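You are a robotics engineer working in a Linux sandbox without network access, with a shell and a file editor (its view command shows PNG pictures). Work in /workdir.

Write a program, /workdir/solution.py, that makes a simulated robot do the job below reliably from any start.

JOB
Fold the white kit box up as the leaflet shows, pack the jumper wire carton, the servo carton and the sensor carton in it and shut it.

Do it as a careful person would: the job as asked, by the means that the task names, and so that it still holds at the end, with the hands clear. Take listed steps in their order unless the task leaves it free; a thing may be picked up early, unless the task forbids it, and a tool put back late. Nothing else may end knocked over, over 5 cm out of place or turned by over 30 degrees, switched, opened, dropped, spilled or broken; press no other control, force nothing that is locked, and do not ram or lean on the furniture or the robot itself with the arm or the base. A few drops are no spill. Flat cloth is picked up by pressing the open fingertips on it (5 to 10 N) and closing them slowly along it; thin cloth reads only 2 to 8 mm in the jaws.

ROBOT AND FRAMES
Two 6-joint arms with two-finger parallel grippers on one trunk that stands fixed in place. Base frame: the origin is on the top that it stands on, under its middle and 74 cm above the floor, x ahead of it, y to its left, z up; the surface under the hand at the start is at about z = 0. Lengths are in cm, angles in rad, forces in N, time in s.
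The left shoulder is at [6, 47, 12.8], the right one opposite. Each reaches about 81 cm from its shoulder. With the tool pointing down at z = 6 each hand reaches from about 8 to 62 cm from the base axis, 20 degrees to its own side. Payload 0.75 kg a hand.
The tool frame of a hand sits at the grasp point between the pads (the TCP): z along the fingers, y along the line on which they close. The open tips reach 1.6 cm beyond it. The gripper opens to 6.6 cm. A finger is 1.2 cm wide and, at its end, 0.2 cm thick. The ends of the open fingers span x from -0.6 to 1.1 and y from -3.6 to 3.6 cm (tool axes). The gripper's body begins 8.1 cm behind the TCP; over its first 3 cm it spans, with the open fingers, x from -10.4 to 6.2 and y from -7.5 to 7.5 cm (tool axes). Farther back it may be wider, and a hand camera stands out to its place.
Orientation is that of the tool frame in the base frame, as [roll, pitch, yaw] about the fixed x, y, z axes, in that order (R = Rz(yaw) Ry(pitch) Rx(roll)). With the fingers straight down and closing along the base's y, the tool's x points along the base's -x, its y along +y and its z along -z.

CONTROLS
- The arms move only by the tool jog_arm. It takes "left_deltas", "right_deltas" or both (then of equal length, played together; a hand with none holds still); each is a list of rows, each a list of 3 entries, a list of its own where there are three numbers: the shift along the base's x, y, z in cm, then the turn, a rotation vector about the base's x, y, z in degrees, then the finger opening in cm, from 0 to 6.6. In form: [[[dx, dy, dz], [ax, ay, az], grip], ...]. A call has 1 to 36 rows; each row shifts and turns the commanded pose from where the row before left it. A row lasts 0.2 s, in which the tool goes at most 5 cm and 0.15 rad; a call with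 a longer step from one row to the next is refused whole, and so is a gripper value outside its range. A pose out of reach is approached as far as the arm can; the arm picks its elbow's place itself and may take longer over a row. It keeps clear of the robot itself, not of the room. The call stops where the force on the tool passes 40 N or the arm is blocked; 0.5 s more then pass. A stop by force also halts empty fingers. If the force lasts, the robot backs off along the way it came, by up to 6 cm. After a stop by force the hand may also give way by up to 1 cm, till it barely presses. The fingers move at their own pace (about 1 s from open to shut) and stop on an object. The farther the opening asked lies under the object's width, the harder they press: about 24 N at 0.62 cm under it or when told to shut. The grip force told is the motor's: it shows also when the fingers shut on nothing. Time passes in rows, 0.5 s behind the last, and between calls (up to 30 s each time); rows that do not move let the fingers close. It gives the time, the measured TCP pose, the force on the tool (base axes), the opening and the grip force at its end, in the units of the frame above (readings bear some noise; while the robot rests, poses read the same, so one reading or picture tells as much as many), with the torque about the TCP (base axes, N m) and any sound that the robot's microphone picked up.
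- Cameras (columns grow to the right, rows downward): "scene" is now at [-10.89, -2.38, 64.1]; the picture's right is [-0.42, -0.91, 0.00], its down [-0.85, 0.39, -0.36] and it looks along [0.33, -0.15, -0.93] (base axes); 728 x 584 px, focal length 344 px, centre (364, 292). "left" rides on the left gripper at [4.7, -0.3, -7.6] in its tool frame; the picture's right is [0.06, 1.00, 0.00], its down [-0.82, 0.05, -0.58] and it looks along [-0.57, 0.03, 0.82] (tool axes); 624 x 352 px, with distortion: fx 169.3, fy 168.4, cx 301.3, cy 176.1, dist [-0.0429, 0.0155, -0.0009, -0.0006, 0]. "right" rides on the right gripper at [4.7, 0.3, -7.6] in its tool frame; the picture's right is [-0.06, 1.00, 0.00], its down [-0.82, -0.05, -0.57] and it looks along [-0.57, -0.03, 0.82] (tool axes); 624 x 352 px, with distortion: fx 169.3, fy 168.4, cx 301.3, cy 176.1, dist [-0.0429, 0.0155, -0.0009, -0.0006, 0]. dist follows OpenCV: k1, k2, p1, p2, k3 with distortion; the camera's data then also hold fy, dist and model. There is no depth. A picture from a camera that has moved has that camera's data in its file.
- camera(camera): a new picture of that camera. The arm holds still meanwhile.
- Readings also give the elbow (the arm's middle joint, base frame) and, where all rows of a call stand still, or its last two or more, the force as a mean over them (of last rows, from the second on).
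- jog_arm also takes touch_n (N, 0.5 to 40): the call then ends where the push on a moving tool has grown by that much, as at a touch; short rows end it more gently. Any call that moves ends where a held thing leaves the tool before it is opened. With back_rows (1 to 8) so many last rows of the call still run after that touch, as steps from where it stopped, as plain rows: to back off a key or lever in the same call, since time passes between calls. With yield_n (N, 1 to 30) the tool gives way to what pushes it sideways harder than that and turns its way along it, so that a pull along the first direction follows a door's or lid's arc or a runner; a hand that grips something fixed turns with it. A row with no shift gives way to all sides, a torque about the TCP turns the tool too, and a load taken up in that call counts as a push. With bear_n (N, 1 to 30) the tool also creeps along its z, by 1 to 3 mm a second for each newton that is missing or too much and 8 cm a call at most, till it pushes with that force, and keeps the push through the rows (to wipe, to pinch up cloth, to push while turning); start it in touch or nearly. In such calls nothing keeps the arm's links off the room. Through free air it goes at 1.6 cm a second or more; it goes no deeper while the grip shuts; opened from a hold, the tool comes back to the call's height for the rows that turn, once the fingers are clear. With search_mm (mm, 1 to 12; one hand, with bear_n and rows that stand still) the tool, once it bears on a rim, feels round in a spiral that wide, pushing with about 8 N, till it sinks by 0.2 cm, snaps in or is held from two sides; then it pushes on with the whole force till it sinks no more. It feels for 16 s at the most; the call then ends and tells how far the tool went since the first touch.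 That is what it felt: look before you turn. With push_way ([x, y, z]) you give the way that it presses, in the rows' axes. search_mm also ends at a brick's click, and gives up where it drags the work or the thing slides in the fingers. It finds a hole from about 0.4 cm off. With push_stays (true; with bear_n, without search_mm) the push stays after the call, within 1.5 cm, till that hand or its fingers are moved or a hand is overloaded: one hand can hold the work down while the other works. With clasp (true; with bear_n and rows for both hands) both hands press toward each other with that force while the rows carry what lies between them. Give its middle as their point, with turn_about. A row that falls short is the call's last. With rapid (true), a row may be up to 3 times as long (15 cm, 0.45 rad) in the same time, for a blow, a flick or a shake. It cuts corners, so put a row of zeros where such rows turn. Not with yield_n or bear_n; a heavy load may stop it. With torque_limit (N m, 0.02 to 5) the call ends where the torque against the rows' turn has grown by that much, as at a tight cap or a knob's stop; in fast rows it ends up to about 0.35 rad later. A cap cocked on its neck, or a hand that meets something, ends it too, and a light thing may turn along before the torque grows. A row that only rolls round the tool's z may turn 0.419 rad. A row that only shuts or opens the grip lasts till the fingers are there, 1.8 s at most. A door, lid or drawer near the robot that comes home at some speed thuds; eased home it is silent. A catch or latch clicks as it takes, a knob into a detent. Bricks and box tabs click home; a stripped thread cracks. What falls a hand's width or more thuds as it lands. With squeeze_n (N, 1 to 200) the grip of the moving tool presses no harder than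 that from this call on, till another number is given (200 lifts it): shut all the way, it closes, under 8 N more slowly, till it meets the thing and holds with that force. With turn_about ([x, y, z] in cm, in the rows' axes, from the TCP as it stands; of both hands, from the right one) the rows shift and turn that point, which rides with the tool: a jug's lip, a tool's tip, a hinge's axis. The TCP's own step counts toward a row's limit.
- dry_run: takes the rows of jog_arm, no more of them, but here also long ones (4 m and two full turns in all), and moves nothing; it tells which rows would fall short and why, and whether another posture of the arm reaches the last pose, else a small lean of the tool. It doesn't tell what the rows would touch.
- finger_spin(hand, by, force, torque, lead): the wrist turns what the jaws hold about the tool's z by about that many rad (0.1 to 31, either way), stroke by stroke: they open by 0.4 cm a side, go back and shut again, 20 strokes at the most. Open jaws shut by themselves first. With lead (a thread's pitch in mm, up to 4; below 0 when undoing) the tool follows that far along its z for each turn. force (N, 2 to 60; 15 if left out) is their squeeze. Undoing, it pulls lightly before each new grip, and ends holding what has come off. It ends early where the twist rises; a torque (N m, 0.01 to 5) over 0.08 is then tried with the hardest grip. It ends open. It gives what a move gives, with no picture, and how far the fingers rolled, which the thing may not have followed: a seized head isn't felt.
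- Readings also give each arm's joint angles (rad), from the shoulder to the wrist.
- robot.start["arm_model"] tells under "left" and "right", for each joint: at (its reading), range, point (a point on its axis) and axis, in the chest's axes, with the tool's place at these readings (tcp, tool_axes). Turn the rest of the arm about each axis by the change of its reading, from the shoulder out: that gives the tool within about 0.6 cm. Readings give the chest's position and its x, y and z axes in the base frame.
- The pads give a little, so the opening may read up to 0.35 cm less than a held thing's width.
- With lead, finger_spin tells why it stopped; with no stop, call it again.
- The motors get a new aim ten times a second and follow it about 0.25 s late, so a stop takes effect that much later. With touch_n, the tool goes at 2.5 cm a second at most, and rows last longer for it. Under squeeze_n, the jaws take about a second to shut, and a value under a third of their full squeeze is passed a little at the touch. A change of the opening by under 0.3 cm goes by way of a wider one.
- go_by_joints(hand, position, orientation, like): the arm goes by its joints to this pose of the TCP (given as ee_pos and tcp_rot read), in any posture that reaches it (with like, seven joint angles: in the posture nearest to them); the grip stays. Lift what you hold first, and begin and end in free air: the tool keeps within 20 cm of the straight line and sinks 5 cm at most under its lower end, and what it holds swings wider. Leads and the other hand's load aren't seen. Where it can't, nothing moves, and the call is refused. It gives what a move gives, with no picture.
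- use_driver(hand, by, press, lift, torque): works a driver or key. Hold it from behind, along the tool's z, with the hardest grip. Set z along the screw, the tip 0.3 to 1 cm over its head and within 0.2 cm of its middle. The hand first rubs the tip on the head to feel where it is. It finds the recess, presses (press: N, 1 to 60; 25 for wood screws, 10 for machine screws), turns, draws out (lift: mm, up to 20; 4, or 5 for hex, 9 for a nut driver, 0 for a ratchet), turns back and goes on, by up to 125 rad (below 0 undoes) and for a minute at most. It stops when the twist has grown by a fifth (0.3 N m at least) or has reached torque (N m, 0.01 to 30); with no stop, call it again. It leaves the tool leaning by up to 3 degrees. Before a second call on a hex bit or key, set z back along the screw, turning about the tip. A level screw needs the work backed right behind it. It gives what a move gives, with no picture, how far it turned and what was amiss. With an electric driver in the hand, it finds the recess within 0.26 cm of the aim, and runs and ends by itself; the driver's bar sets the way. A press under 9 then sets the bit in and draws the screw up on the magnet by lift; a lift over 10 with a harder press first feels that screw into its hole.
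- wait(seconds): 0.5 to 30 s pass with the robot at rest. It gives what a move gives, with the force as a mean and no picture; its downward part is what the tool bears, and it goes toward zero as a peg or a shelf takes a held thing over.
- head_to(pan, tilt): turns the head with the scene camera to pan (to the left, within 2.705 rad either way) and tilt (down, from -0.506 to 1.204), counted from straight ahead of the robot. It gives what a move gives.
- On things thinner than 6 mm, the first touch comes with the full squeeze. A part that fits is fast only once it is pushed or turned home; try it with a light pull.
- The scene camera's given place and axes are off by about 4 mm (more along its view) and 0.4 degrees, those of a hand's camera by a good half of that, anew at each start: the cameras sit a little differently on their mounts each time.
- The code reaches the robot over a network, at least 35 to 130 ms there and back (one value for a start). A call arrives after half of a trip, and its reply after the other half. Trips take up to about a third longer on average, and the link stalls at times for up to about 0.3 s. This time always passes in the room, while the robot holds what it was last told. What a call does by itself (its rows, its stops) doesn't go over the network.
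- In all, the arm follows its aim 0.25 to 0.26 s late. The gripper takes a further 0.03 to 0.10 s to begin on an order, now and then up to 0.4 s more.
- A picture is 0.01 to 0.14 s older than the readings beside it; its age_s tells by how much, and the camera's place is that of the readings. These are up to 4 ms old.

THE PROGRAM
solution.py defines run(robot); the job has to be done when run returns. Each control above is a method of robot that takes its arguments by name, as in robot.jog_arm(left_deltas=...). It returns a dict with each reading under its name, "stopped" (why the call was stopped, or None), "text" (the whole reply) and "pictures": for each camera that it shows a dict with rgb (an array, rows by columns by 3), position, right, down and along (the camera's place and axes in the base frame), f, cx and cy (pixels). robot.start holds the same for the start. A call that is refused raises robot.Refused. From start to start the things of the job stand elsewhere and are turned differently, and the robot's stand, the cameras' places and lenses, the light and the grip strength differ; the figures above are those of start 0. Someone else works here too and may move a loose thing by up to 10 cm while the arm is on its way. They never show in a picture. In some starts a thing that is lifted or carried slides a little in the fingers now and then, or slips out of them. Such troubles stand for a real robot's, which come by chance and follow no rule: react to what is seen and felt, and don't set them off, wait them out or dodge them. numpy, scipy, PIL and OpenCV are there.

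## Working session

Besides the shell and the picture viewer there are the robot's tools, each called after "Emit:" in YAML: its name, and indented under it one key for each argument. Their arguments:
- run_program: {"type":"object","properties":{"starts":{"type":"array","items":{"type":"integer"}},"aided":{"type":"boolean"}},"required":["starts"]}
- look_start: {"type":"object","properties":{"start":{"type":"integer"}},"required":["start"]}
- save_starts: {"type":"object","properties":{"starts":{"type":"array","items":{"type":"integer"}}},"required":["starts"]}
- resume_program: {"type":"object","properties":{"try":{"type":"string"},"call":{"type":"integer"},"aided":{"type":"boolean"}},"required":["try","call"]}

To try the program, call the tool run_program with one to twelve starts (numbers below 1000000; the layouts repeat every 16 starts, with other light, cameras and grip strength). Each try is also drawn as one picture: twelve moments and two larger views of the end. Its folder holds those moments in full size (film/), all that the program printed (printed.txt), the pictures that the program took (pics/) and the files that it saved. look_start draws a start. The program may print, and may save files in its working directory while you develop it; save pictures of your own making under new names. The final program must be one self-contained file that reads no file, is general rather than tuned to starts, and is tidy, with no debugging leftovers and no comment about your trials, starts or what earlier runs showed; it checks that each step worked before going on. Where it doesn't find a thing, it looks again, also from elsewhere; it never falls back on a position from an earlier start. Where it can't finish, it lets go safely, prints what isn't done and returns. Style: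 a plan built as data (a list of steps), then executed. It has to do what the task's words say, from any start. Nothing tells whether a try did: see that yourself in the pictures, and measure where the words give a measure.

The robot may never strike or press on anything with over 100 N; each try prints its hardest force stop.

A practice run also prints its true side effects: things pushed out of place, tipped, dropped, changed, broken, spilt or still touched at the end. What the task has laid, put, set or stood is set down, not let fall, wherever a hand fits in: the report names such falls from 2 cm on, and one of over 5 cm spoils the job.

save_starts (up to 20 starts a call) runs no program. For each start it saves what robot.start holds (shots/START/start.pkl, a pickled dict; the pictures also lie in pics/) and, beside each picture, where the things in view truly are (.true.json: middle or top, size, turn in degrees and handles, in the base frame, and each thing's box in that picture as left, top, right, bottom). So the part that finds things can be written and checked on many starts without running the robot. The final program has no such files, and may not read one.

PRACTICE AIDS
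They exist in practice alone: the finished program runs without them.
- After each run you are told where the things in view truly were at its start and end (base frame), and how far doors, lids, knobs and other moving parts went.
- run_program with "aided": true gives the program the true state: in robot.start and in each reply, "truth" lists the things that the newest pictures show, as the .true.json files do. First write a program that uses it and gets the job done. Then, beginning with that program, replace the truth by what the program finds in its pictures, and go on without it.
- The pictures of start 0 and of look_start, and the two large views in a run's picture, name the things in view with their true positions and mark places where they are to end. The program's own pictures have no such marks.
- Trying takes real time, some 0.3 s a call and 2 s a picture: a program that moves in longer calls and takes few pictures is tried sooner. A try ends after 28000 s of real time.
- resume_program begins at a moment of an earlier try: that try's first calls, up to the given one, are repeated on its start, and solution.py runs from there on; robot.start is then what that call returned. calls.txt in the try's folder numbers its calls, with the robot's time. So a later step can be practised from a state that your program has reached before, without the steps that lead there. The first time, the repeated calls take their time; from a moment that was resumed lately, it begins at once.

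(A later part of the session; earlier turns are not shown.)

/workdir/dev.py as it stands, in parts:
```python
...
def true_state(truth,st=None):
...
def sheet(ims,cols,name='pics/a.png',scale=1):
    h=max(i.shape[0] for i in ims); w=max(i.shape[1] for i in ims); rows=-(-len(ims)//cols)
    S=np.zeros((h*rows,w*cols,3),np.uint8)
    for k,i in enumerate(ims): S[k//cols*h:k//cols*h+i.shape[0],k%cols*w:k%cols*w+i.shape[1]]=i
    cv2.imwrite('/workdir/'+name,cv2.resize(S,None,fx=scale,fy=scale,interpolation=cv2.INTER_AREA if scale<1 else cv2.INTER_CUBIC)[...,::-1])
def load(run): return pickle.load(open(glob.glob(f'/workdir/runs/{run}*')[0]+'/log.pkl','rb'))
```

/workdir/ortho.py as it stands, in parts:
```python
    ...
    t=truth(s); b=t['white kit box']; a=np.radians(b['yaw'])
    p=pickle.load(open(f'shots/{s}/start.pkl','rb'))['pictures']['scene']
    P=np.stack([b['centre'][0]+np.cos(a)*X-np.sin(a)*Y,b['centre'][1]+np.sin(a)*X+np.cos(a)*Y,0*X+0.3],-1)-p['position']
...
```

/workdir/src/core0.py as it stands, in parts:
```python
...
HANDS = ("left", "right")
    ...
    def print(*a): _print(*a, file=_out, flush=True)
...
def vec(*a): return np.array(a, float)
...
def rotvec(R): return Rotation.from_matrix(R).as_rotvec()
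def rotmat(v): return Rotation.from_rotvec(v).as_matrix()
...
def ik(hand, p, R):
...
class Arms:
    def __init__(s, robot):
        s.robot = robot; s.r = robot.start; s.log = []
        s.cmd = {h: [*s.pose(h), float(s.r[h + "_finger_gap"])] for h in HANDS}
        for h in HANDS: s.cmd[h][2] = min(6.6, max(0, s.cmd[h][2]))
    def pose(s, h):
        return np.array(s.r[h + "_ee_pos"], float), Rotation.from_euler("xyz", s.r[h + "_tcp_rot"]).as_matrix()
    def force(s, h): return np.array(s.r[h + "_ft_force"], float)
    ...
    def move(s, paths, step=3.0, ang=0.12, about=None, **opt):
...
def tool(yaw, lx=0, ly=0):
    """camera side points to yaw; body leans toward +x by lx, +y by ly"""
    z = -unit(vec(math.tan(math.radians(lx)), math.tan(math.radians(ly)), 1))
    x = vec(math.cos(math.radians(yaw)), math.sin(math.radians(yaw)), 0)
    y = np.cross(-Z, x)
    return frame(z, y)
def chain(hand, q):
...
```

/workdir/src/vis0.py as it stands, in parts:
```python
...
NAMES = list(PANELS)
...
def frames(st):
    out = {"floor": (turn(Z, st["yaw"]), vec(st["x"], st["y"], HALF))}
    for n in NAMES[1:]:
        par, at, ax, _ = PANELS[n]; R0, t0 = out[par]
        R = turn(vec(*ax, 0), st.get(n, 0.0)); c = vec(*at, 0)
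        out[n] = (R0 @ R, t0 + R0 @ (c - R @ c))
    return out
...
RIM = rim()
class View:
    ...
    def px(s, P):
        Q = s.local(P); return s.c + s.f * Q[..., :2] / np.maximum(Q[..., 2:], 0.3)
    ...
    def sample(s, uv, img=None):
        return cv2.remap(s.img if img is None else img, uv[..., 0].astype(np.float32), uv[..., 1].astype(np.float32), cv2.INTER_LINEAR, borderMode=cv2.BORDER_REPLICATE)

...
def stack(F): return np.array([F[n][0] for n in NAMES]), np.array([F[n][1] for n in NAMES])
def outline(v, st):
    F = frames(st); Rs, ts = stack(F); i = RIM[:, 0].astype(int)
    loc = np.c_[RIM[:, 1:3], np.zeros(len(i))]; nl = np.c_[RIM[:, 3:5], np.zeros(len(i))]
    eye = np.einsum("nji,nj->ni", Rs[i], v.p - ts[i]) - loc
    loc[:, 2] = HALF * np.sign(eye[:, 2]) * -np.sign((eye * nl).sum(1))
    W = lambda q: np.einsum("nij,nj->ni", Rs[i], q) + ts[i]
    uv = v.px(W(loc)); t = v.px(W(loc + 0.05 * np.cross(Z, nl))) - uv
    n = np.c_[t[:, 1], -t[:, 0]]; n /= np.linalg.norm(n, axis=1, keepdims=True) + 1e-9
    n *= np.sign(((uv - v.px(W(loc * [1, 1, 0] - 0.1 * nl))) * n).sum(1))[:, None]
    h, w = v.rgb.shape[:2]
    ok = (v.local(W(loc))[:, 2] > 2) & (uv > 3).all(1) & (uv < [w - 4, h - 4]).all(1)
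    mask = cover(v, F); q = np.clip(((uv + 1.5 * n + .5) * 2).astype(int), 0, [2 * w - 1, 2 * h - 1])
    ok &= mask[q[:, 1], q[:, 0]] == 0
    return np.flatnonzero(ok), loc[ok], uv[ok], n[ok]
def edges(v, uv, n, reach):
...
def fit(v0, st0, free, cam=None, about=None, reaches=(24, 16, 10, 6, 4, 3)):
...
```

```bash
cd /workdir; cat > src/e4.py <<'E'
def run(robot):
    A = Arms(robot); rec = []
    robot.head_to(pan=0, tilt=-0.5)
    P = {"left": (vec(20, 18, 12), tool(-120, 0, 10), 3), "right": (vec(32, -5, 12), tool(200, 0, -10), 3)}
    A.move({h: [P[h]] for h in HANDS})
    q = {h: ik(h, *P[h][:2]) for h in HANDS}
    for j in range(6):
        for s in [1]*4 + [-1]*8 + [1]*8 + [-1]*4:
            for h in HANDS: q[h][j] += s * math.radians(0.7)
            A.move({h: [(*chain(h, q[h])[:2], 3)] for h in HANDS})
            rec.append((j, {h: q[h].copy() for h in HANDS}, {k: v for k, v in A.r.items() if k not in ("pictures", "truth", "text")}))
    pickle.dump(rec, open("rec.pkl", "wb"))
E
./mk e4
```

```text
(no output)
```

Emit:
run_program:
  starts: [12]

```text
start 12: the program ran to its end; ended at 117 s after 146 calls; force stops 0; side effects: none; picture: runs/009_start12/film.png
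truly, at the start (base frame, cm): white kit box middle [23.5, -13.5, 0.2], turned 177.0 degrees; jumper wire carton middle [20.2, 21.8, 0.9], turned 170.0 degrees; white kit box inside top [23.5, -13.6, 0.3], turned 177.0 degrees; servo carton middle [29.6, 11.6, 1.0], turned 106.0 degrees; sensor carton middle [-0.1, 14.7, 1.0], turned 62.0 degrees; white kit box front wall middle [24.1, -2.3, 0.2], turned to -0.0 degrees (shut 90.0, open 0.0); white kit box left side middle [35.2, -14.0, 0.2], turned to 0.0 degrees (shut 90.0, open 0.0); white kit box left front ear middle [35.8, -2.8, 0.2], turned to -0.0 degrees (shut 90.0, open 0.0); white kit box wall top middle [24.2, 0.6, 0.2], turned to -0.0 degrees (shut 90.0, open 0.0); white kit box inner wall middle [24.3, 3.5, 0.2], turned to -0.0 degrees (shut 90.0, open 0.0); white kit box right side middle [11.8, -12.9, 0.2], turned to 0.0 degrees (shut 90.0, open 0.0); white kit box right front ear middle [12.4, -1.7, 0.2], turned to -0.0 degrees (shut 90.0, open 0.0); white kit box back wall middle [23.0, -24.7, 0.2], turned to -0.0 degrees (shut 90.0, open 0.0); white kit box left back ear middle [34.7, -25.2, 0.2], turned to 0.0 degrees (shut 90.0, open 0.0); white kit box right back ear middle [11.3, -24.1, 0.2], turned to 0.0 degrees (shut 90.0, open 0.0); white kit box lid middle [22.5, -35.4, 0.2], turned to 0.0 degrees (shut 90.0, open 0.0)
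truly, at the end (base frame, cm): white kit box middle [23.5, -13.5, 0.2], turned 177.0 degrees; jumper wire carton middle [20.2, 21.8, 0.9], turned 170.0 degrees; white kit box inside top [23.5, -13.6, 0.3], turned 177.0 degrees; servo carton middle [29.6, 11.6, 1.0], turned 106.0 degrees; white kit box left front ear middle [35.8, -2.8, 0.2], turned to -0.0 degrees (shut 90.0, open 0.0); white kit box front wall middle [24.1, -2.3, 0.2], turned to -0.0 degrees (shut 90.0, open 0.0); white kit box left side middle [35.2, -14.0, 0.2], turned to 0.0 degrees (shut 90.0, open 0.0); white kit box wall top middle [24.2, 0.6, 0.2], turned to -0.0 degrees (shut 90.0, open 0.0); white kit box inner wall middle [24.3, 3.5, 0.2], turned to -0.0 degrees (shut 90.0, open 0.0); white kit box left back ear middle [34.7, -25.2, 0.2], turned to 0.0 degrees (shut 90.0, open 0.0); white kit box back wall middle [23.0, -24.7, 0.2], turned to -0.0 degrees (shut 90.0, open 0.0); white kit box left lid wing middle [33.2, -36.2, 0.2], turned to 0.0 degrees (shut 90.0, open 0.0); white kit box lid middle [22.5, -35.4, 0.2], turned to 0.0 degrees (shut 90.0, open 0.0)
truly, parts that move: white kit box front wall turns from 90 (shut) to 0 (open) degrees: -0 at the start, -0 to -0 on the way, -0 at the end; white kit box left side turns from 90 (shut) to 0 (open) degrees: 0 at the start, 0 to 0 on the way, 0 at the end; white kit box left front ear turns from 90 (shut) to 0 (open) degrees: -0 at the start, -0 to -0 on the way, -0 at the end; white kit box wall top turns from 90 (shut) to 0 (open) degrees: -0 at the start, -0 to -0 on the way, -0 at the end; white kit box inner wall turns from 90 (shut) to 0 (open) degrees: -0 at the start, -0 to -0 on the way, -0 at the end; white kit box right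 side turns from 90 (shut) to 0 (open) degrees: 0 at the start, 0 to 0 on the way, 0 at the end; white kit box right front ear turns from 90 (shut) to 0 (open) degrees: -0 at the start, -0 to -0 on the way, -0 at the end; white kit box back wall turns from 90 (shut) to 0 (open) degrees: -0 at the start, -0 to -0 on the way, -0 at the end
```

```bash
cd /workdir; ./last; cat > t.py <<'E'
from dev import *
rec=pickle.load(open(sorted(glob.glob('runs/*/rec.pkl'))[-1],'rb'))
W=1400; im=np.full((6*2*75,W,3),255,np.uint8)
for a,h in enumerate(HANDS):
    E=np.array([np.degrees(ik(h,np.array(r[h+'_ee_pos']),Rotation.from_euler('xyz',r[h+'_tcp_rot']).as_matrix())-q[h]) for j,q,r in rec])
    Q=np.array([np.degrees(q[h]-rec[-1][1][h]) for j,q,r in rec])
    for j in range(6):
        y0=(a*6+j)*75+37; x=np.arange(len(E))*9+60
        cv2.line(im,(0,y0),(W,y0),(200,200,200)); cv2.putText(im,f'{h[0]}{j+1}',(0,y0),0,.6,(0,0,0))
        for v,c in ((Q[:,j]/2,(150,150,255)),(E[:,j],(200,0,0))): cv2.polylines(im,[np.c_[x,y0-v*18].astype(np.int32)],False,c,1,cv2.LINE_AA)
sheet([im],1)
E
python3 t.py
```

```text
/workdir/runs/009_start12
```

View /workdir/pics/a.png

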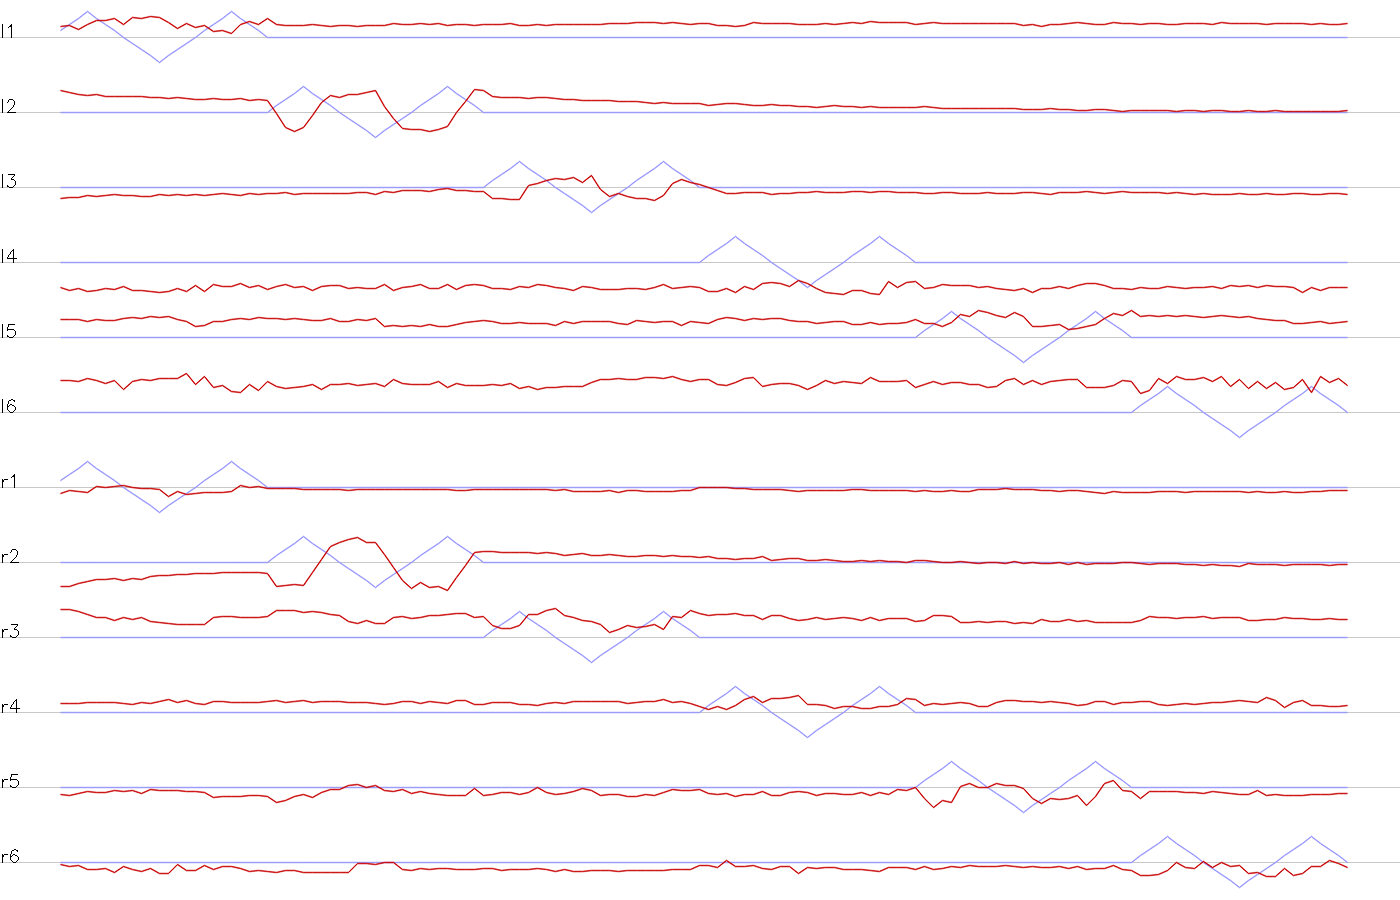

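```bash
cd /workdir; cat > t.py <<'E'
from dev import *
from scipy.optimize import least_squares
for run in ['005_start11','005_start12']:
  rec=pickle.load(open(f'runs/{run}/rec.pkl','rb'))
  for h in HANDS:
    if run.endswith('12') and h=='right': continue
    D=[];prev=None
    for e in rec:
        if e['h']!=h: continue
        r=e['r']; qc=ik(h,*e['cmd'][:2]); Rm=Rotation.from_euler('xyz',r[h+'_tcp_rot']).as_matrix(); qm=ik(h,np.array(r[h+'_ee_pos']),Rm)
        if qc is None or qm is None: break
        if e['tag']=='wait': continue
        if prev is None: path=[qc]
        else:
            rv=rotvec(e['cmd'][1]@prev[1].T); path=[ik(h,prev[0]+u*(e['cmd'][0]-prev[0]),rotmat(u*rv)@prev[1]) for u in np.linspace(0,1,12)]
        _,R,J,_=chain(h,qm); D.append((path,qm,J,R)); prev=e['cmd']
    def res(x,grav):
        out=[];q=D[0][1].copy(); d=np.radians(np.abs(x[6:12]))
        for path,qm,J,R in D:
            b=np.linalg.solve(J,np.r_[x[:3],R@np.radians(x[3:6])])
            if grav: b=b+np.radians(x[12:18])*J[2]/40
            for qc in path: q=np.clip(q,qc+b-d,qc+b+d)
            e=J@(qm-q); out.append(np.r_[e[:3],np.degrees(e[3:])]); q=qm.copy()
        return np.array(out[1:])
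    for grav in (0,1):
        s=least_squares(lambda x:np.r_[(res(x,grav)*[1,1,1,.3,.3,.3]).ravel(),.02*x],np.r_[np.zeros(6),.3,1.2,.55,.3,.45,.2,np.zeros(6)])
        print(run,h,s.x[:6],s.x[6:12],s.x[12:],'rms',res(s.x,grav).std(0))
    st=pickle.load(open(f'shots/{run[9:]}/start.pkl','rb')); print('   start',st[h+'_ee_pos'],st[h+'_tcp_rot'])
E
python3 t.py
```

```text
005_start11 left [-0.18  0.33 -0.99 -0.66  0.13 -0.22] [0.17 1.22 0.64 0.35 0.35 0.31] [0. 0. 0. 0. 0. 0.] rms [0.07 0.1  0.32 0.71 0.57 0.3 ]
005_start11 left [-0.15  0.25  0.58  0.41 -0.7  -0.06] [0.16 1.29 0.58 0.22 0.32 0.25] [-0.   -1.39  0.1  -0.93 -0.2   0.  ] rms [0.06 0.06 0.1  0.17 0.16 0.13]
   start [31.48, 27.61, 28.67] [3.136, -0.007, 3.14]
005_start11 right [-0.14 -0.28  0.18 -1.11 -0.43  0.08] [0.27 0.81 0.54 0.24 0.22 0.31] [0. 0. 0. 0. 0. 0.] rms [0.09 0.11 0.35 0.49 0.33 0.15]
005_start11 right [-0.11 -0.2   0.94 -1.15 -0.74  0.08] [0.25 0.98 0.45 0.18 0.26 0.23] [ 0.   -1.12 -0.15 -1.05 -0.12  0.  ] rms [0.06 0.08 0.12 0.2  0.17 0.14]
   start [34.27, -9.01, 20.57] [-3.131, -0.007, 3.141]
005_start12 left [-0.02  0.27 -1.    1.53  0.77 -0.1 ] [0.2  1.33 0.72 0.43 0.37 0.27] [0. 0. 0. 0. 0. 0.] rms [0.11 0.12 0.27 0.49 0.81 0.46]
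005_start12 left [-0.01  0.24  0.69  0.91 -0.66 -0.09] [0.19 1.39 0.73 0.24 0.3  0.22] [ 0.   -1.46  0.24 -0.16 -0.64  0.  ] rms [0.08 0.09 0.15 0.21 0.22 0.14]
   start [30.11, 18.68, 24.69] [3.133, -0.007, 3.14]
```

```bash
cd /workdir; cat > t.py <<'E'
from dev import *
from scipy.optimize import least_squares
for run in ['005_start11','005_start12']:
  L=load(run)
  for h in HANDS:
    D=[]
    for e in L[1:]:
        if e['cam']!=h: continue
        st=true_state(e['truth'],true_state(L[0]['truth'])); st['yaw']=true_state(L[0]['truth'])['yaw']
        R=Rotation.from_euler('xyz',e['r'][h+'_tcp_rot']).as_matrix(); tip=np.array(e['r'][h+'_ee_pos'])+1.65*R[:,2]
        f=fit(View(e['pic']),st,{},cam=[.6]*3+[.06]*3,about=tip)
        if not f or f['good'].sum()<100 or f['sd'][:3].max()>.2: continue
        q=np.delete(e['r'][h+'_joint angles'],2); J=chain(h,q)[2]; J[:3]+=np.cross(J[3:].T,1.65*R[:,2]).T
        D.append((f['x'],f['sd'],J,R))
    def res(x,m):
        out=[]
        for d,sd,J,R in D:
            dq=np.radians(x[:6]+(m>0)*x[9:15]*J[2]/40+(m>1)*x[15:21]*np.tanh(J[2]/1.0)); e=J@dq+np.r_[R@x[6:9],0,0,0]-d
            out.append(np.r_[e[:3],np.degrees(e[3:])])
        return np.array(out)
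    for m in (0,1,2):
        s=least_squares(lambda x:np.r_[(res(x,m)*[1,1,1,.3,.3,.3]).ravel(),.05*x],np.zeros(21),loss='soft_l1',f_scale=.2)
        print(run[4:],h,len(D),s.x[:6],s.x[6:9],s.x[9:15] if m else '',s.x[15:] if m>1 else '','rms',res(s.x,m).std(0))
E
python3 t.py
```

```text
start11 left 23 [ 0.43  0.01  0.05 -0.46 -0.61 -0.01] [-0.22 -0.12  0.36]   rms [0.11 0.12 0.1  0.2  0.36 0.35]
start11 left 23 [ 0.44  0.4  -0.16 -0.48 -0.61  0.  ] [-0.21 -0.12  0.32] [ 0.    0.24 -0.22  0.21  0.27 -0.  ]  rms [0.11 0.12 0.09 0.19 0.35 0.35]
start11 left 23 [ 0.45  0.21 -0.09 -0.49 -0.61  0.02] [-0.22 -0.12  0.31] [-0.    0.26 -0.26 -0.45  0.08 -0.  ] [-0.   -0.21  0.09  0.13  0.05 -0.06] rms [0.11 0.12 0.09 0.19 0.36 0.35]
start11 right 20 [ 0.37 -0.06  0.77 -0.24 -1.67 -2.63] [ 0.06  0.14 -0.04]   rms [0.1  0.08 0.11 0.2  0.53 0.37]
start11 right 20 [ 0.38 -0.61  1.35 -0.29 -1.71 -2.59] [ 0.05  0.15 -0.03] [-0.   -0.48  0.73  0.33 -0.68 -0.  ]  rms [0.1  0.08 0.09 0.18 0.52 0.4 ]
start11 right 20 [ 0.39 -0.32  0.72 -0.31 -1.68 -2.55] [ 0.05  0.15 -0.02] [ 0.   -0.5   0.87  1.1   0.16 -0.  ] [-0.    0.32 -0.72 -0.15 -0.13 -0.  ] rms [0.1  0.08 0.08 0.19 0.53 0.41]
start12 left 27 [-0.61 -0.29  0.56  0.81  0.34 -1.89] [-0.32 -0.05  0.46]   rms [0.07 0.08 0.07 0.32 0.17 0.48]
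start12 left 27 [-0.59 -0.45  0.35  0.79  0.35 -1.87] [-0.32 -0.04  0.51] [-0.   -0.09 -0.25  0.07 -0.56  0.  ]  rms [0.07 0.07 0.07 0.3  0.16 0.48]
start12 left 27 [-0.59 -0.22  0.19  0.79  0.34 -1.87] [-0.32 -0.03  0.51] [-0.   -0.07 -0.23  0.02 -0.07  0.  ] [-0.    0.22 -0.19  0.01 -0.09  0.01] rms [0.07 0.06 0.07 0.3  0.17 0.48]
start12 right 6 [-0.59  0.35 -0.3   0.35  1.04  0.05] [-0.18 -0.09  0.23]   rms [0.1  0.08 0.14 0.16 0.31 0.16]
start12 right 6 [-0.57  1.64 -0.44  0.28  0.97  0.07] [-0.2  -0.09  0.22] [ 0.    2.18 -0.26  0.74  0.48 -0.  ]  rms [0.11 0.09 0.08 0.2  0.19 0.15]
start12 right 6 [-0.57  0.85 -0.22  0.06  0.97  0.06] [-0.2  -0.08  0.22] [ 0.    2.26 -0.26  0.64  0.64 -0.  ] [-0.   -0.85  0.22  0.24 -0.03 -0.02] rms [0.11 0.09 0.07 0.2  0.19 0.15]
```

```bash
cd /workdir
cat > t.py <<'E'
from dev import *
L=load('005_start11'); ims=[]
for k in (12,40):
    e=L[k]; v=View(e['pic']); h=e['cam']; R=Rotation.from_euler('xyz',e['r'][h+'_tcp_rot']).as_matrix(); p=np.array(e['r'][h+'_ee_pos'])
    print(R.T@(v.p-p), (R.T@v.R).T)
    im=cv2.resize((255*(v.rgb[120:220,160:440]/255.)**.6).astype(np.uint8),None,fx=5,fy=5,interpolation=cv2.INTER_CUBIC)
    for s in (1,-1):
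        P=np.array([(-2.7,s*3.95,-5),(-.35,s*3.3,1.65),(.85,s*3.3,1.65),(.85,s*3.5,1.65),(2.3,s*5.5,-3.3)])
        uv=(v.px(p+P@R.T)-[160,120]+.5)*5
        cv2.polylines(im,[uv.astype(np.int32)],False,(255,0,0),1)
    ims.append(im)
sheet(ims,1,scale=.8)
E
python3 t.py
```

```text
[ 4.74 -0.23 -7.52] [[ 0.06  1.   -0.  ]
 [-0.82  0.05 -0.57]
 [-0.57  0.04  0.82]]
[ 4.69  0.42 -7.54] [[-0.06  1.    0.  ]
 [-0.82 -0.05 -0.58]
 [-0.57 -0.04  0.82]]
```

View /workdir/pics/a.png

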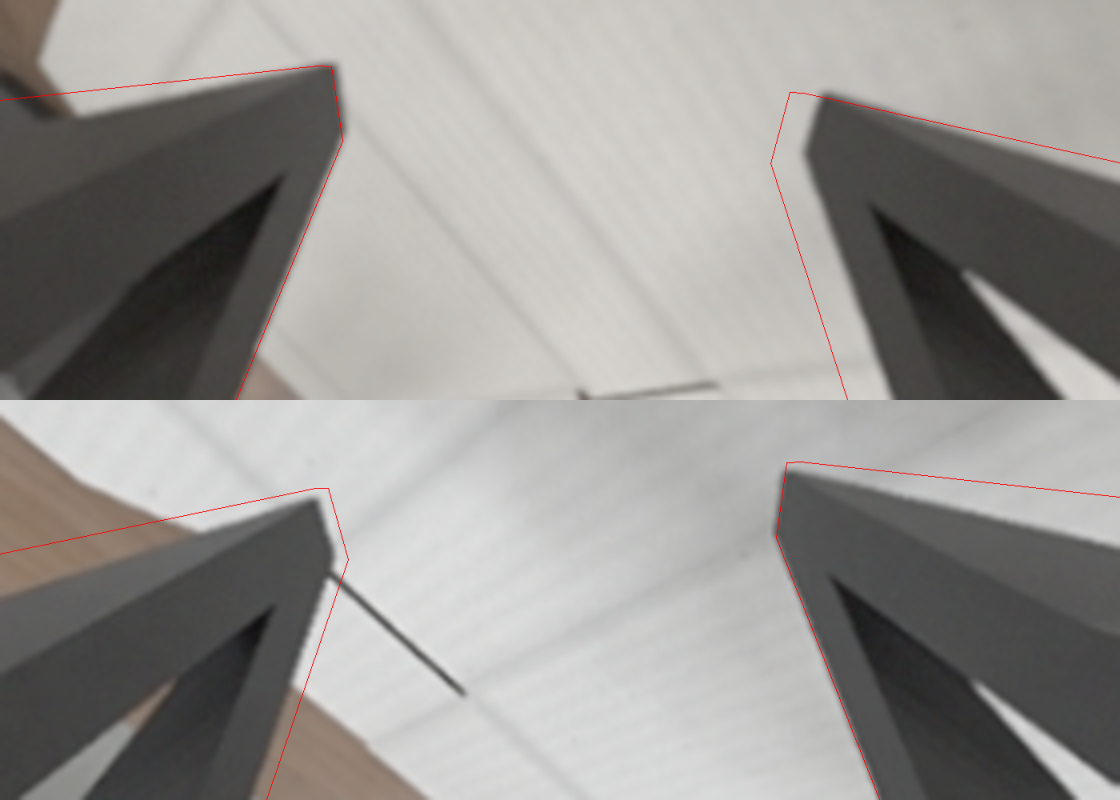

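```bash
cd /workdir; cat > t.py <<'E'
from dev import *
from scipy.optimize import least_squares
def segs(G,g):
    A=vec(G[0],G[2],G[3]); B=vec(G[1],G[2],G[3]); a=A+vec(G[4],G[5],-3); b=B+vec(G[6],G[7],-3)
    P=[];T=[]
    for s in (1,-1):
        for p,q,us in ((a,A,np.linspace(0,.85,10)),(A,B,np.linspace(.25,.75,4)),(B,b,np.linspace(.15,1,10))):
            for u in us:
                P.append((p+u*(q-p)+vec(0,g/2,0))*[1,s,1]); T.append((q-p)*[s,1,s])
    return np.array(P),np.array(T)
G=np.array([-.35,.85,0,1.65,-1.06,.3,.9,1.0])
D=[]
for s in range(16):
    d=pickle.load(open(f'shots/{s}/start.pkl','rb'))
    for h in HANDS:
        R=Rotation.from_euler('xyz',d[h+'_tcp_rot']).as_matrix(); p=np.array(d[h+'_ee_pos']); v=View(d['pictures'][h]); v.p=R.T@(v.p-p); v.R=R.T@v.R
        D.append([v,d[h+'_finger_gap'],np.zeros(3)])
for reach in (10,6,3,3):
    obs=[]
    for v,g,t in D:
        P,T=segs(G,g); uv=v.px(P-t); tt=v.px(P-t+.01*T)-uv; n=np.c_[-tt[:,1],tt[:,0]]/np.linalg.norm(tt,axis=1)[:,None]
        s=np.arange(-reach-1,reach+1.1,.25); b=v.sample(uv[:,None]+s[None,:,None]*n[:,None]).sum(-1); gr=b[:,8:]-b[:,:-8]
        k=np.argmax(gr/(b[:,:-8]+60),1); k2=[max(0,kk-4)+np.argmax(gg[max(0,kk-4):kk+5]) for kk,gg in zip(k,gr)]
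        obs.append((uv+s[4:-4][k2][:,None]*n,n,gr.max(1)>30))
    def res(x):
        G=x[:8]; out=[]
        for i,((v,g,_),(goal,n,ok)) in enumerate(zip(D,obs)):
            t=x[8+3*i:11+3*i]; out+= [((v.px(segs(G,g)[0]-t)-goal)*n).sum(1)*ok,t/.25*.5]
        return np.concatenate(out+[[G[2]*100,(G[4]+1.06)*3,(G[6]-.9)*3]])
    s=least_squares(res,np.r_[G,np.concatenate([d[2] for d in D])],loss='cauchy',f_scale=.5,max_nfev=8); G=s.x[:8]
    for i,d in enumerate(D): d[2]=s.x[8+3*i:11+3*i]
    print(G,np.median(np.abs(s.fun)))
t=np.array([d[2] for d in D]); print(t.mean(0),t.std(0),t[22:26]); print(np.array([d[0].p for d in D[::2]]).std(0),np.array([d[0].p+d[2] for d in D[::2]]).std(0))
# outline residuals
acc={}
for run in ['005_start11','005_start12']:
  L=load(run); s0=true_state(L[0]['truth'])
  for e in L[1:]:
    h=e['cam']; R=Rotation.from_euler('xyz',e['r'][h+'_tcp_rot']).as_matrix(); tip=np.array(e['r'][h+'_ee_pos'])+1.65*R[:,2]
    f=fit(View(e['pic']),s0,{},cam=[.6]*3+[.06]*3,about=tip)
    if not f or f['good'].sum()<100: continue
    v=f['view']; idx,loc,uv,n=outline(v,s0); off,ok=edges(v,uv,n,4); Rs,ts=stack(frames(s0)); i=RIM[idx,0].astype(int)
    sc=((v.px(np.einsum('nij,nj->ni',Rs[i],loc+.1*np.c_[RIM[idx,3:5],0*i])+ts[i])-uv)*n).sum(1)/.1
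    for a,o,c,k in zip(idx,off,sc,ok):
        if k and c>5: acc.setdefault((NAMES[int(RIM[a,0])],int(RIM[a,5]),tuple(RIM[a,3:5].round(1))),[]).append(o/c)
print(' '.join(f"{k[0]}{k[1]}({k[2][0]:g},{k[2][1]:g}):{np.median(v):.2f}" for k,v in sorted(acc.items()) if len(v)>8))
E
python3 t.py
```

```text
[-0.51  0.94 -0.    1.81 -1.19 -0.02  1.13  1.04] 0.0
[-0.55  0.84 -0.    2.12 -1.13  0.08  1.14  1.02] 0.0
[-0.54  0.83 -0.    2.18 -1.13  0.06  1.15  1.01] 0.0
[-0.52  0.82 -0.    2.23 -1.13  0.03  1.15  1.  ] 0.0
[ 0.    0.03 -0.01] [0.13 0.15 0.07] [[-0.01 -0.29  0.  ]
 [ 0.26  0.12  0.09]
 [-0.4  -0.01 -0.13]
 [ 0.05 -0.07  0.02]]
[0.02 0.03 0.02] [0.13 0.17 0.07]
back0(1,-0):-0.00 back1(0,1):-0.00 back2(-1,-0):-0.13 bear+1(1,-0):0.01 bear+2(0.9,0.5):-0.05 bear+3(0,1):0.03 bear+4(-1,-0):-0.13 bear-0(0,1):0.09 bear-1(-0.9,0.5):-0.01 bear-2(-1,-0):-0.00 bear-4(1,-0):-0.01 fear+0(0,-1):0.01 fear+1(0.9,-0.5):-0.05 fear+2(1,-0):0.00 fear+4(-1,-0):-0.07 fear-1(-1,-0):0.00 fear-2(-0.9,-0.5):-0.06 fear-3(0,-1):0.01 fear-4(1,-0):-0.01 flap1(0,1):0.00 flap2(-1,0.3):-0.01 floor0(1,-0):-0.00 floor2(-1,-0):-0.09 floor20(-0,-1):-0.15 floor20(-0,1):0.01 floor22(-0,-1):-0.18 floor22(-0,1):0.02 front0(1,-0):0.02 front2(-1,-0):0.01 front3(0,-1):0.02 inner1(0,-1):0.05 inner3(0,-1):0.00 inner4(1,-0.1):-0.00 inner6(-1,-0.1):-0.00 inner7(0,-1):-0.00 inner9(0,-1):0.04 inner11(0,-1):-0.00 lid0(1,-0):0.00 lid1(0,1):0.06 lid2(-1,-0):-0.00 side+0(0,-1):0.01 side+1(1,-0):-0.01 side+2(0,1):0.01 side-0(0,1):0.01 side-1(-1,-0):-0.01 side-2(0,-1):0.01 top0(1,-0):-0.01 top2(-1,-0):-0.01 wing+0(0.4,-0.9):-0.01 wing+1(0.7,-0.7):0.02 wing+2(0.8,-0.5):0.01 wing+3(0.9,-0.4):0.05 wing+4(1,-0):0.11 wing+5(0.4,0.9):-0.07 wing-0(-0.4,0.9):-0.00 wing-1(-1,-0):0.07 wing-2(-0.9,-0.4):0.10 wing-3(-0.8,-0.5):0.03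 wing-4(-0.7,-0.7):-0.00 wing-5(-0.4,-0.9):-0.02
```

```bash
cd /workdir; cat > t.py <<'E'
from dev import *
rec=pickle.load(open(sorted(glob.glob('runs/009*/rec.pkl'))[-1],'rb'))
for h in HANDS:
    E=np.array([q[h]-ik(h,np.array(r[h+'_ee_pos']),Rotation.from_euler('xyz',r[h+'_tcp_rot']).as_matrix()) for j,q,r in rec])
    W=np.array([np.r_[r[h+'_ft_force'],r[h+'_ft_torque']] for j,q,r in rec])
    J=chain(h,rec[-1][1][h])[2].copy(); J[:3]/=100
    T=W@J
    for j in range(6):
        m=slice(24*j,24*j+24); e=E[m,j]-E[m,j].mean()
        print(h,j+1,'tau per rad',(e@(T[m]-T[m].mean(0))/(e@e)).round(0),'W per deg',np.radians(e@(W[m]-W[m].mean(0))/(e@e)),'unit',np.radians(np.linalg.inv(J.T)[:,j])*[43,265,227,10.4,37.1,10.4][j])
E
python3 t.py
```

```text
left 1 tau per rad [-44.   2.  25. -33.  -0.  -4.] W per deg [ 1.58  2.42 -0.91 -0.19 -0.23 -0.03] unit [-2.26 -1.24  0.    0.24 -0.45  0.08]
left 2 tau per rad [  3. -55.  28.  -1.  47.  -0.] W per deg [-2.13  4.1   3.13  0.01 -0.01 -0.01] unit [  7.13 -13.    -6.26   2.34   1.4   -0.25]
left 3 tau per rad [   3. -139. -360.   15. -163.   -2.] W per deg [  5.53 -11.75   6.98  -0.04  -0.1   -0.01] unit [-6.43 11.73 -8.69 -2.61 -1.27  0.22]
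left 4 tau per rad [ -1.  14.  42. -24.  28. -10.] W per deg [-0.23  1.7  -0.17  0.28 -0.15 -0.16] unit [ 0.09  0.05 -0.04 -0.12  0.2  -0.03]
left 5 tau per rad [  7. -18. -83.   3. -90.  -3.] W per deg [ 1.14 -3.5  -1.97 -0.77 -0.51  0.03] unit [ 0.23 -0.    2.28  0.63  0.38 -0.07]
left 6 tau per rad [   9.  -57. -123.   11.  -28.    0.] W per deg [ 1.41 -3.81  4.3   0.37  0.22 -0.03] unit [-0.59 -0.33  0.07  0.12 -0.18  0.22]
right 1 tau per rad [ -65. -140. -314.   -9. -173.    1.] W per deg [10.02 11.81  5.09 -0.16  0.1   0.  ] unit [-1.34  0.9  -0.   -0.18 -0.26 -0.05]
right 2 tau per rad [  3. -71.   9.   2.  40.   0.] W per deg [-2.02 -3.07  2.65 -0.03  0.04  0.  ] unit [ 8.89 13.18 -3.49 -2.47  1.75  0.31]
right 3 tau per rad [ -31. -193. -409.    7. -240.    0.] W per deg [10.82 15.53  5.96  0.21 -0.17 -0.03] unit [-12.08 -17.9   -8.78   3.83  -2.38  -0.42]
right 4 tau per rad [ -6. -43. -79. -13. -41.  -6.] W per deg [ 2.17  2.77  1.5  -0.14 -0.16  0.08] unit [ 0.04 -0.04 -0.02  0.12  0.16  0.03]
right 5 tau per rad [ -7. -29. -86.  -3. -77.  -1.] W per deg [ 2.06  3.06 -0.3   0.48 -0.41 -0.06] unit [ 0.84  1.    1.91 -0.79  0.54  0.09]
right 6 tau per rad [  12.  -52. -103.   12.  -48.   -3.] W per deg [ 2.42  4.38  2.17 -0.12  0.18  0.08] unit [-0.31  0.26  0.06 -0.09 -0.08 -0.2 ]
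```

```bash
cd /workdir && ls -la . src runs | head -80 && cat mk last
```

```text
.:
total 100
drwxr-xr-x  7 agent agent  4096 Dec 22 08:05 .
drwxr-xr-x 22 root  root   4096 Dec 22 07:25 ..
-rw-r--r--  1 agent agent  1669 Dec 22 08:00 dev.py
-rw-r--r--  1 agent agent  1249 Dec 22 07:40 geo.py
-rwxr-xr-x  1 agent agent   136 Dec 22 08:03 last
-rwxr-xr-x  1 agent agent    88 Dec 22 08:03 mk
-rw-r--r--  1 agent agent  1670 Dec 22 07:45 ortho.py
drwxr-xr-x  2 agent agent  4096 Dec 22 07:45 pics
drwxr-xr-x 12 agent agent  4096 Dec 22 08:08 runs
drwxr-xr-x 18 agent agent  4096 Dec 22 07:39 shots
-rw-r--r--  1 agent agent 19206 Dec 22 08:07 solution.py
drwxr-xr-x  2 agent agent  4096 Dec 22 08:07 src
drwxr-xr-x  3 agent agent  4096 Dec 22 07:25 start0
-rw-r--r--  1 agent agent 23585 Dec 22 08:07 state.pkl
-rw-r--r--  1 agent agent   646 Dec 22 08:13 t.py

runs:
total 48
drwxr-xr-x 12 agent agent 4096 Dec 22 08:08 .
drwxr-xr-x  7 agent agent 4096 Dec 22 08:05 ..
drwxr-xr-x  4 agent agent 4096 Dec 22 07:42 002_start2
drwxr-xr-x  4 agent agent 4096 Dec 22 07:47 003_start2
drwxr-xr-x  4 agent agent 4096 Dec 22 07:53 004_start6
drwxr-xr-x  4 agent agent 4096 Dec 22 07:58 005_start11
drwxr-xr-x  4 agent agent 4096 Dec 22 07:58 005_start12
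drwxr-xr-x  4 agent agent 4096 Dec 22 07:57 005_start6
drwxr-xr-x  4 agent agent 4096 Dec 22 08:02 006_start6
drwxr-xr-x  4 agent agent 4096 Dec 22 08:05 007_start6
drwxr-xr-x  4 agent agent 4096 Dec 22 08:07 008_start6
drwxr-xr-x  4 agent agent 4096 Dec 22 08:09 009_start12

src:
total 48
drwxr-xr-x 2 agent agent 4096 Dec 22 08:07 .
drwxr-xr-x 7 agent agent 4096 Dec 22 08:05 ..
-rw-r--r-- 1 agent agent 6431 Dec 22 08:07 core0.py
-rw-r--r-- 1 agent agent  983 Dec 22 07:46 e1.py
-rw-r--r-- 1 agent agent 1236 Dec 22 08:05 e2.py
-rw-r--r-- 1 agent agent 1604 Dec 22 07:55 e3.py
-rw-r--r-- 1 agent agent  654 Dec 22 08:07 e4.py
-rw-r--r-- 1 agent agent 4138 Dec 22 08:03 ex.py
-rw-r--r-- 1 agent agent 7983 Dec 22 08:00 vis0.py
#!/bin/bash
cd /workdir; cat src/core0.py src/vis0.py src/ex.py src/$1.py > solution.py
#!/bin/bash
d=$(ls -d /workdir/runs/* | tail -1); echo $d; cp $d/state.pkl /workdir/state.pkl 2>/dev/null; cat $d/out.txt | cut -c1-220
```

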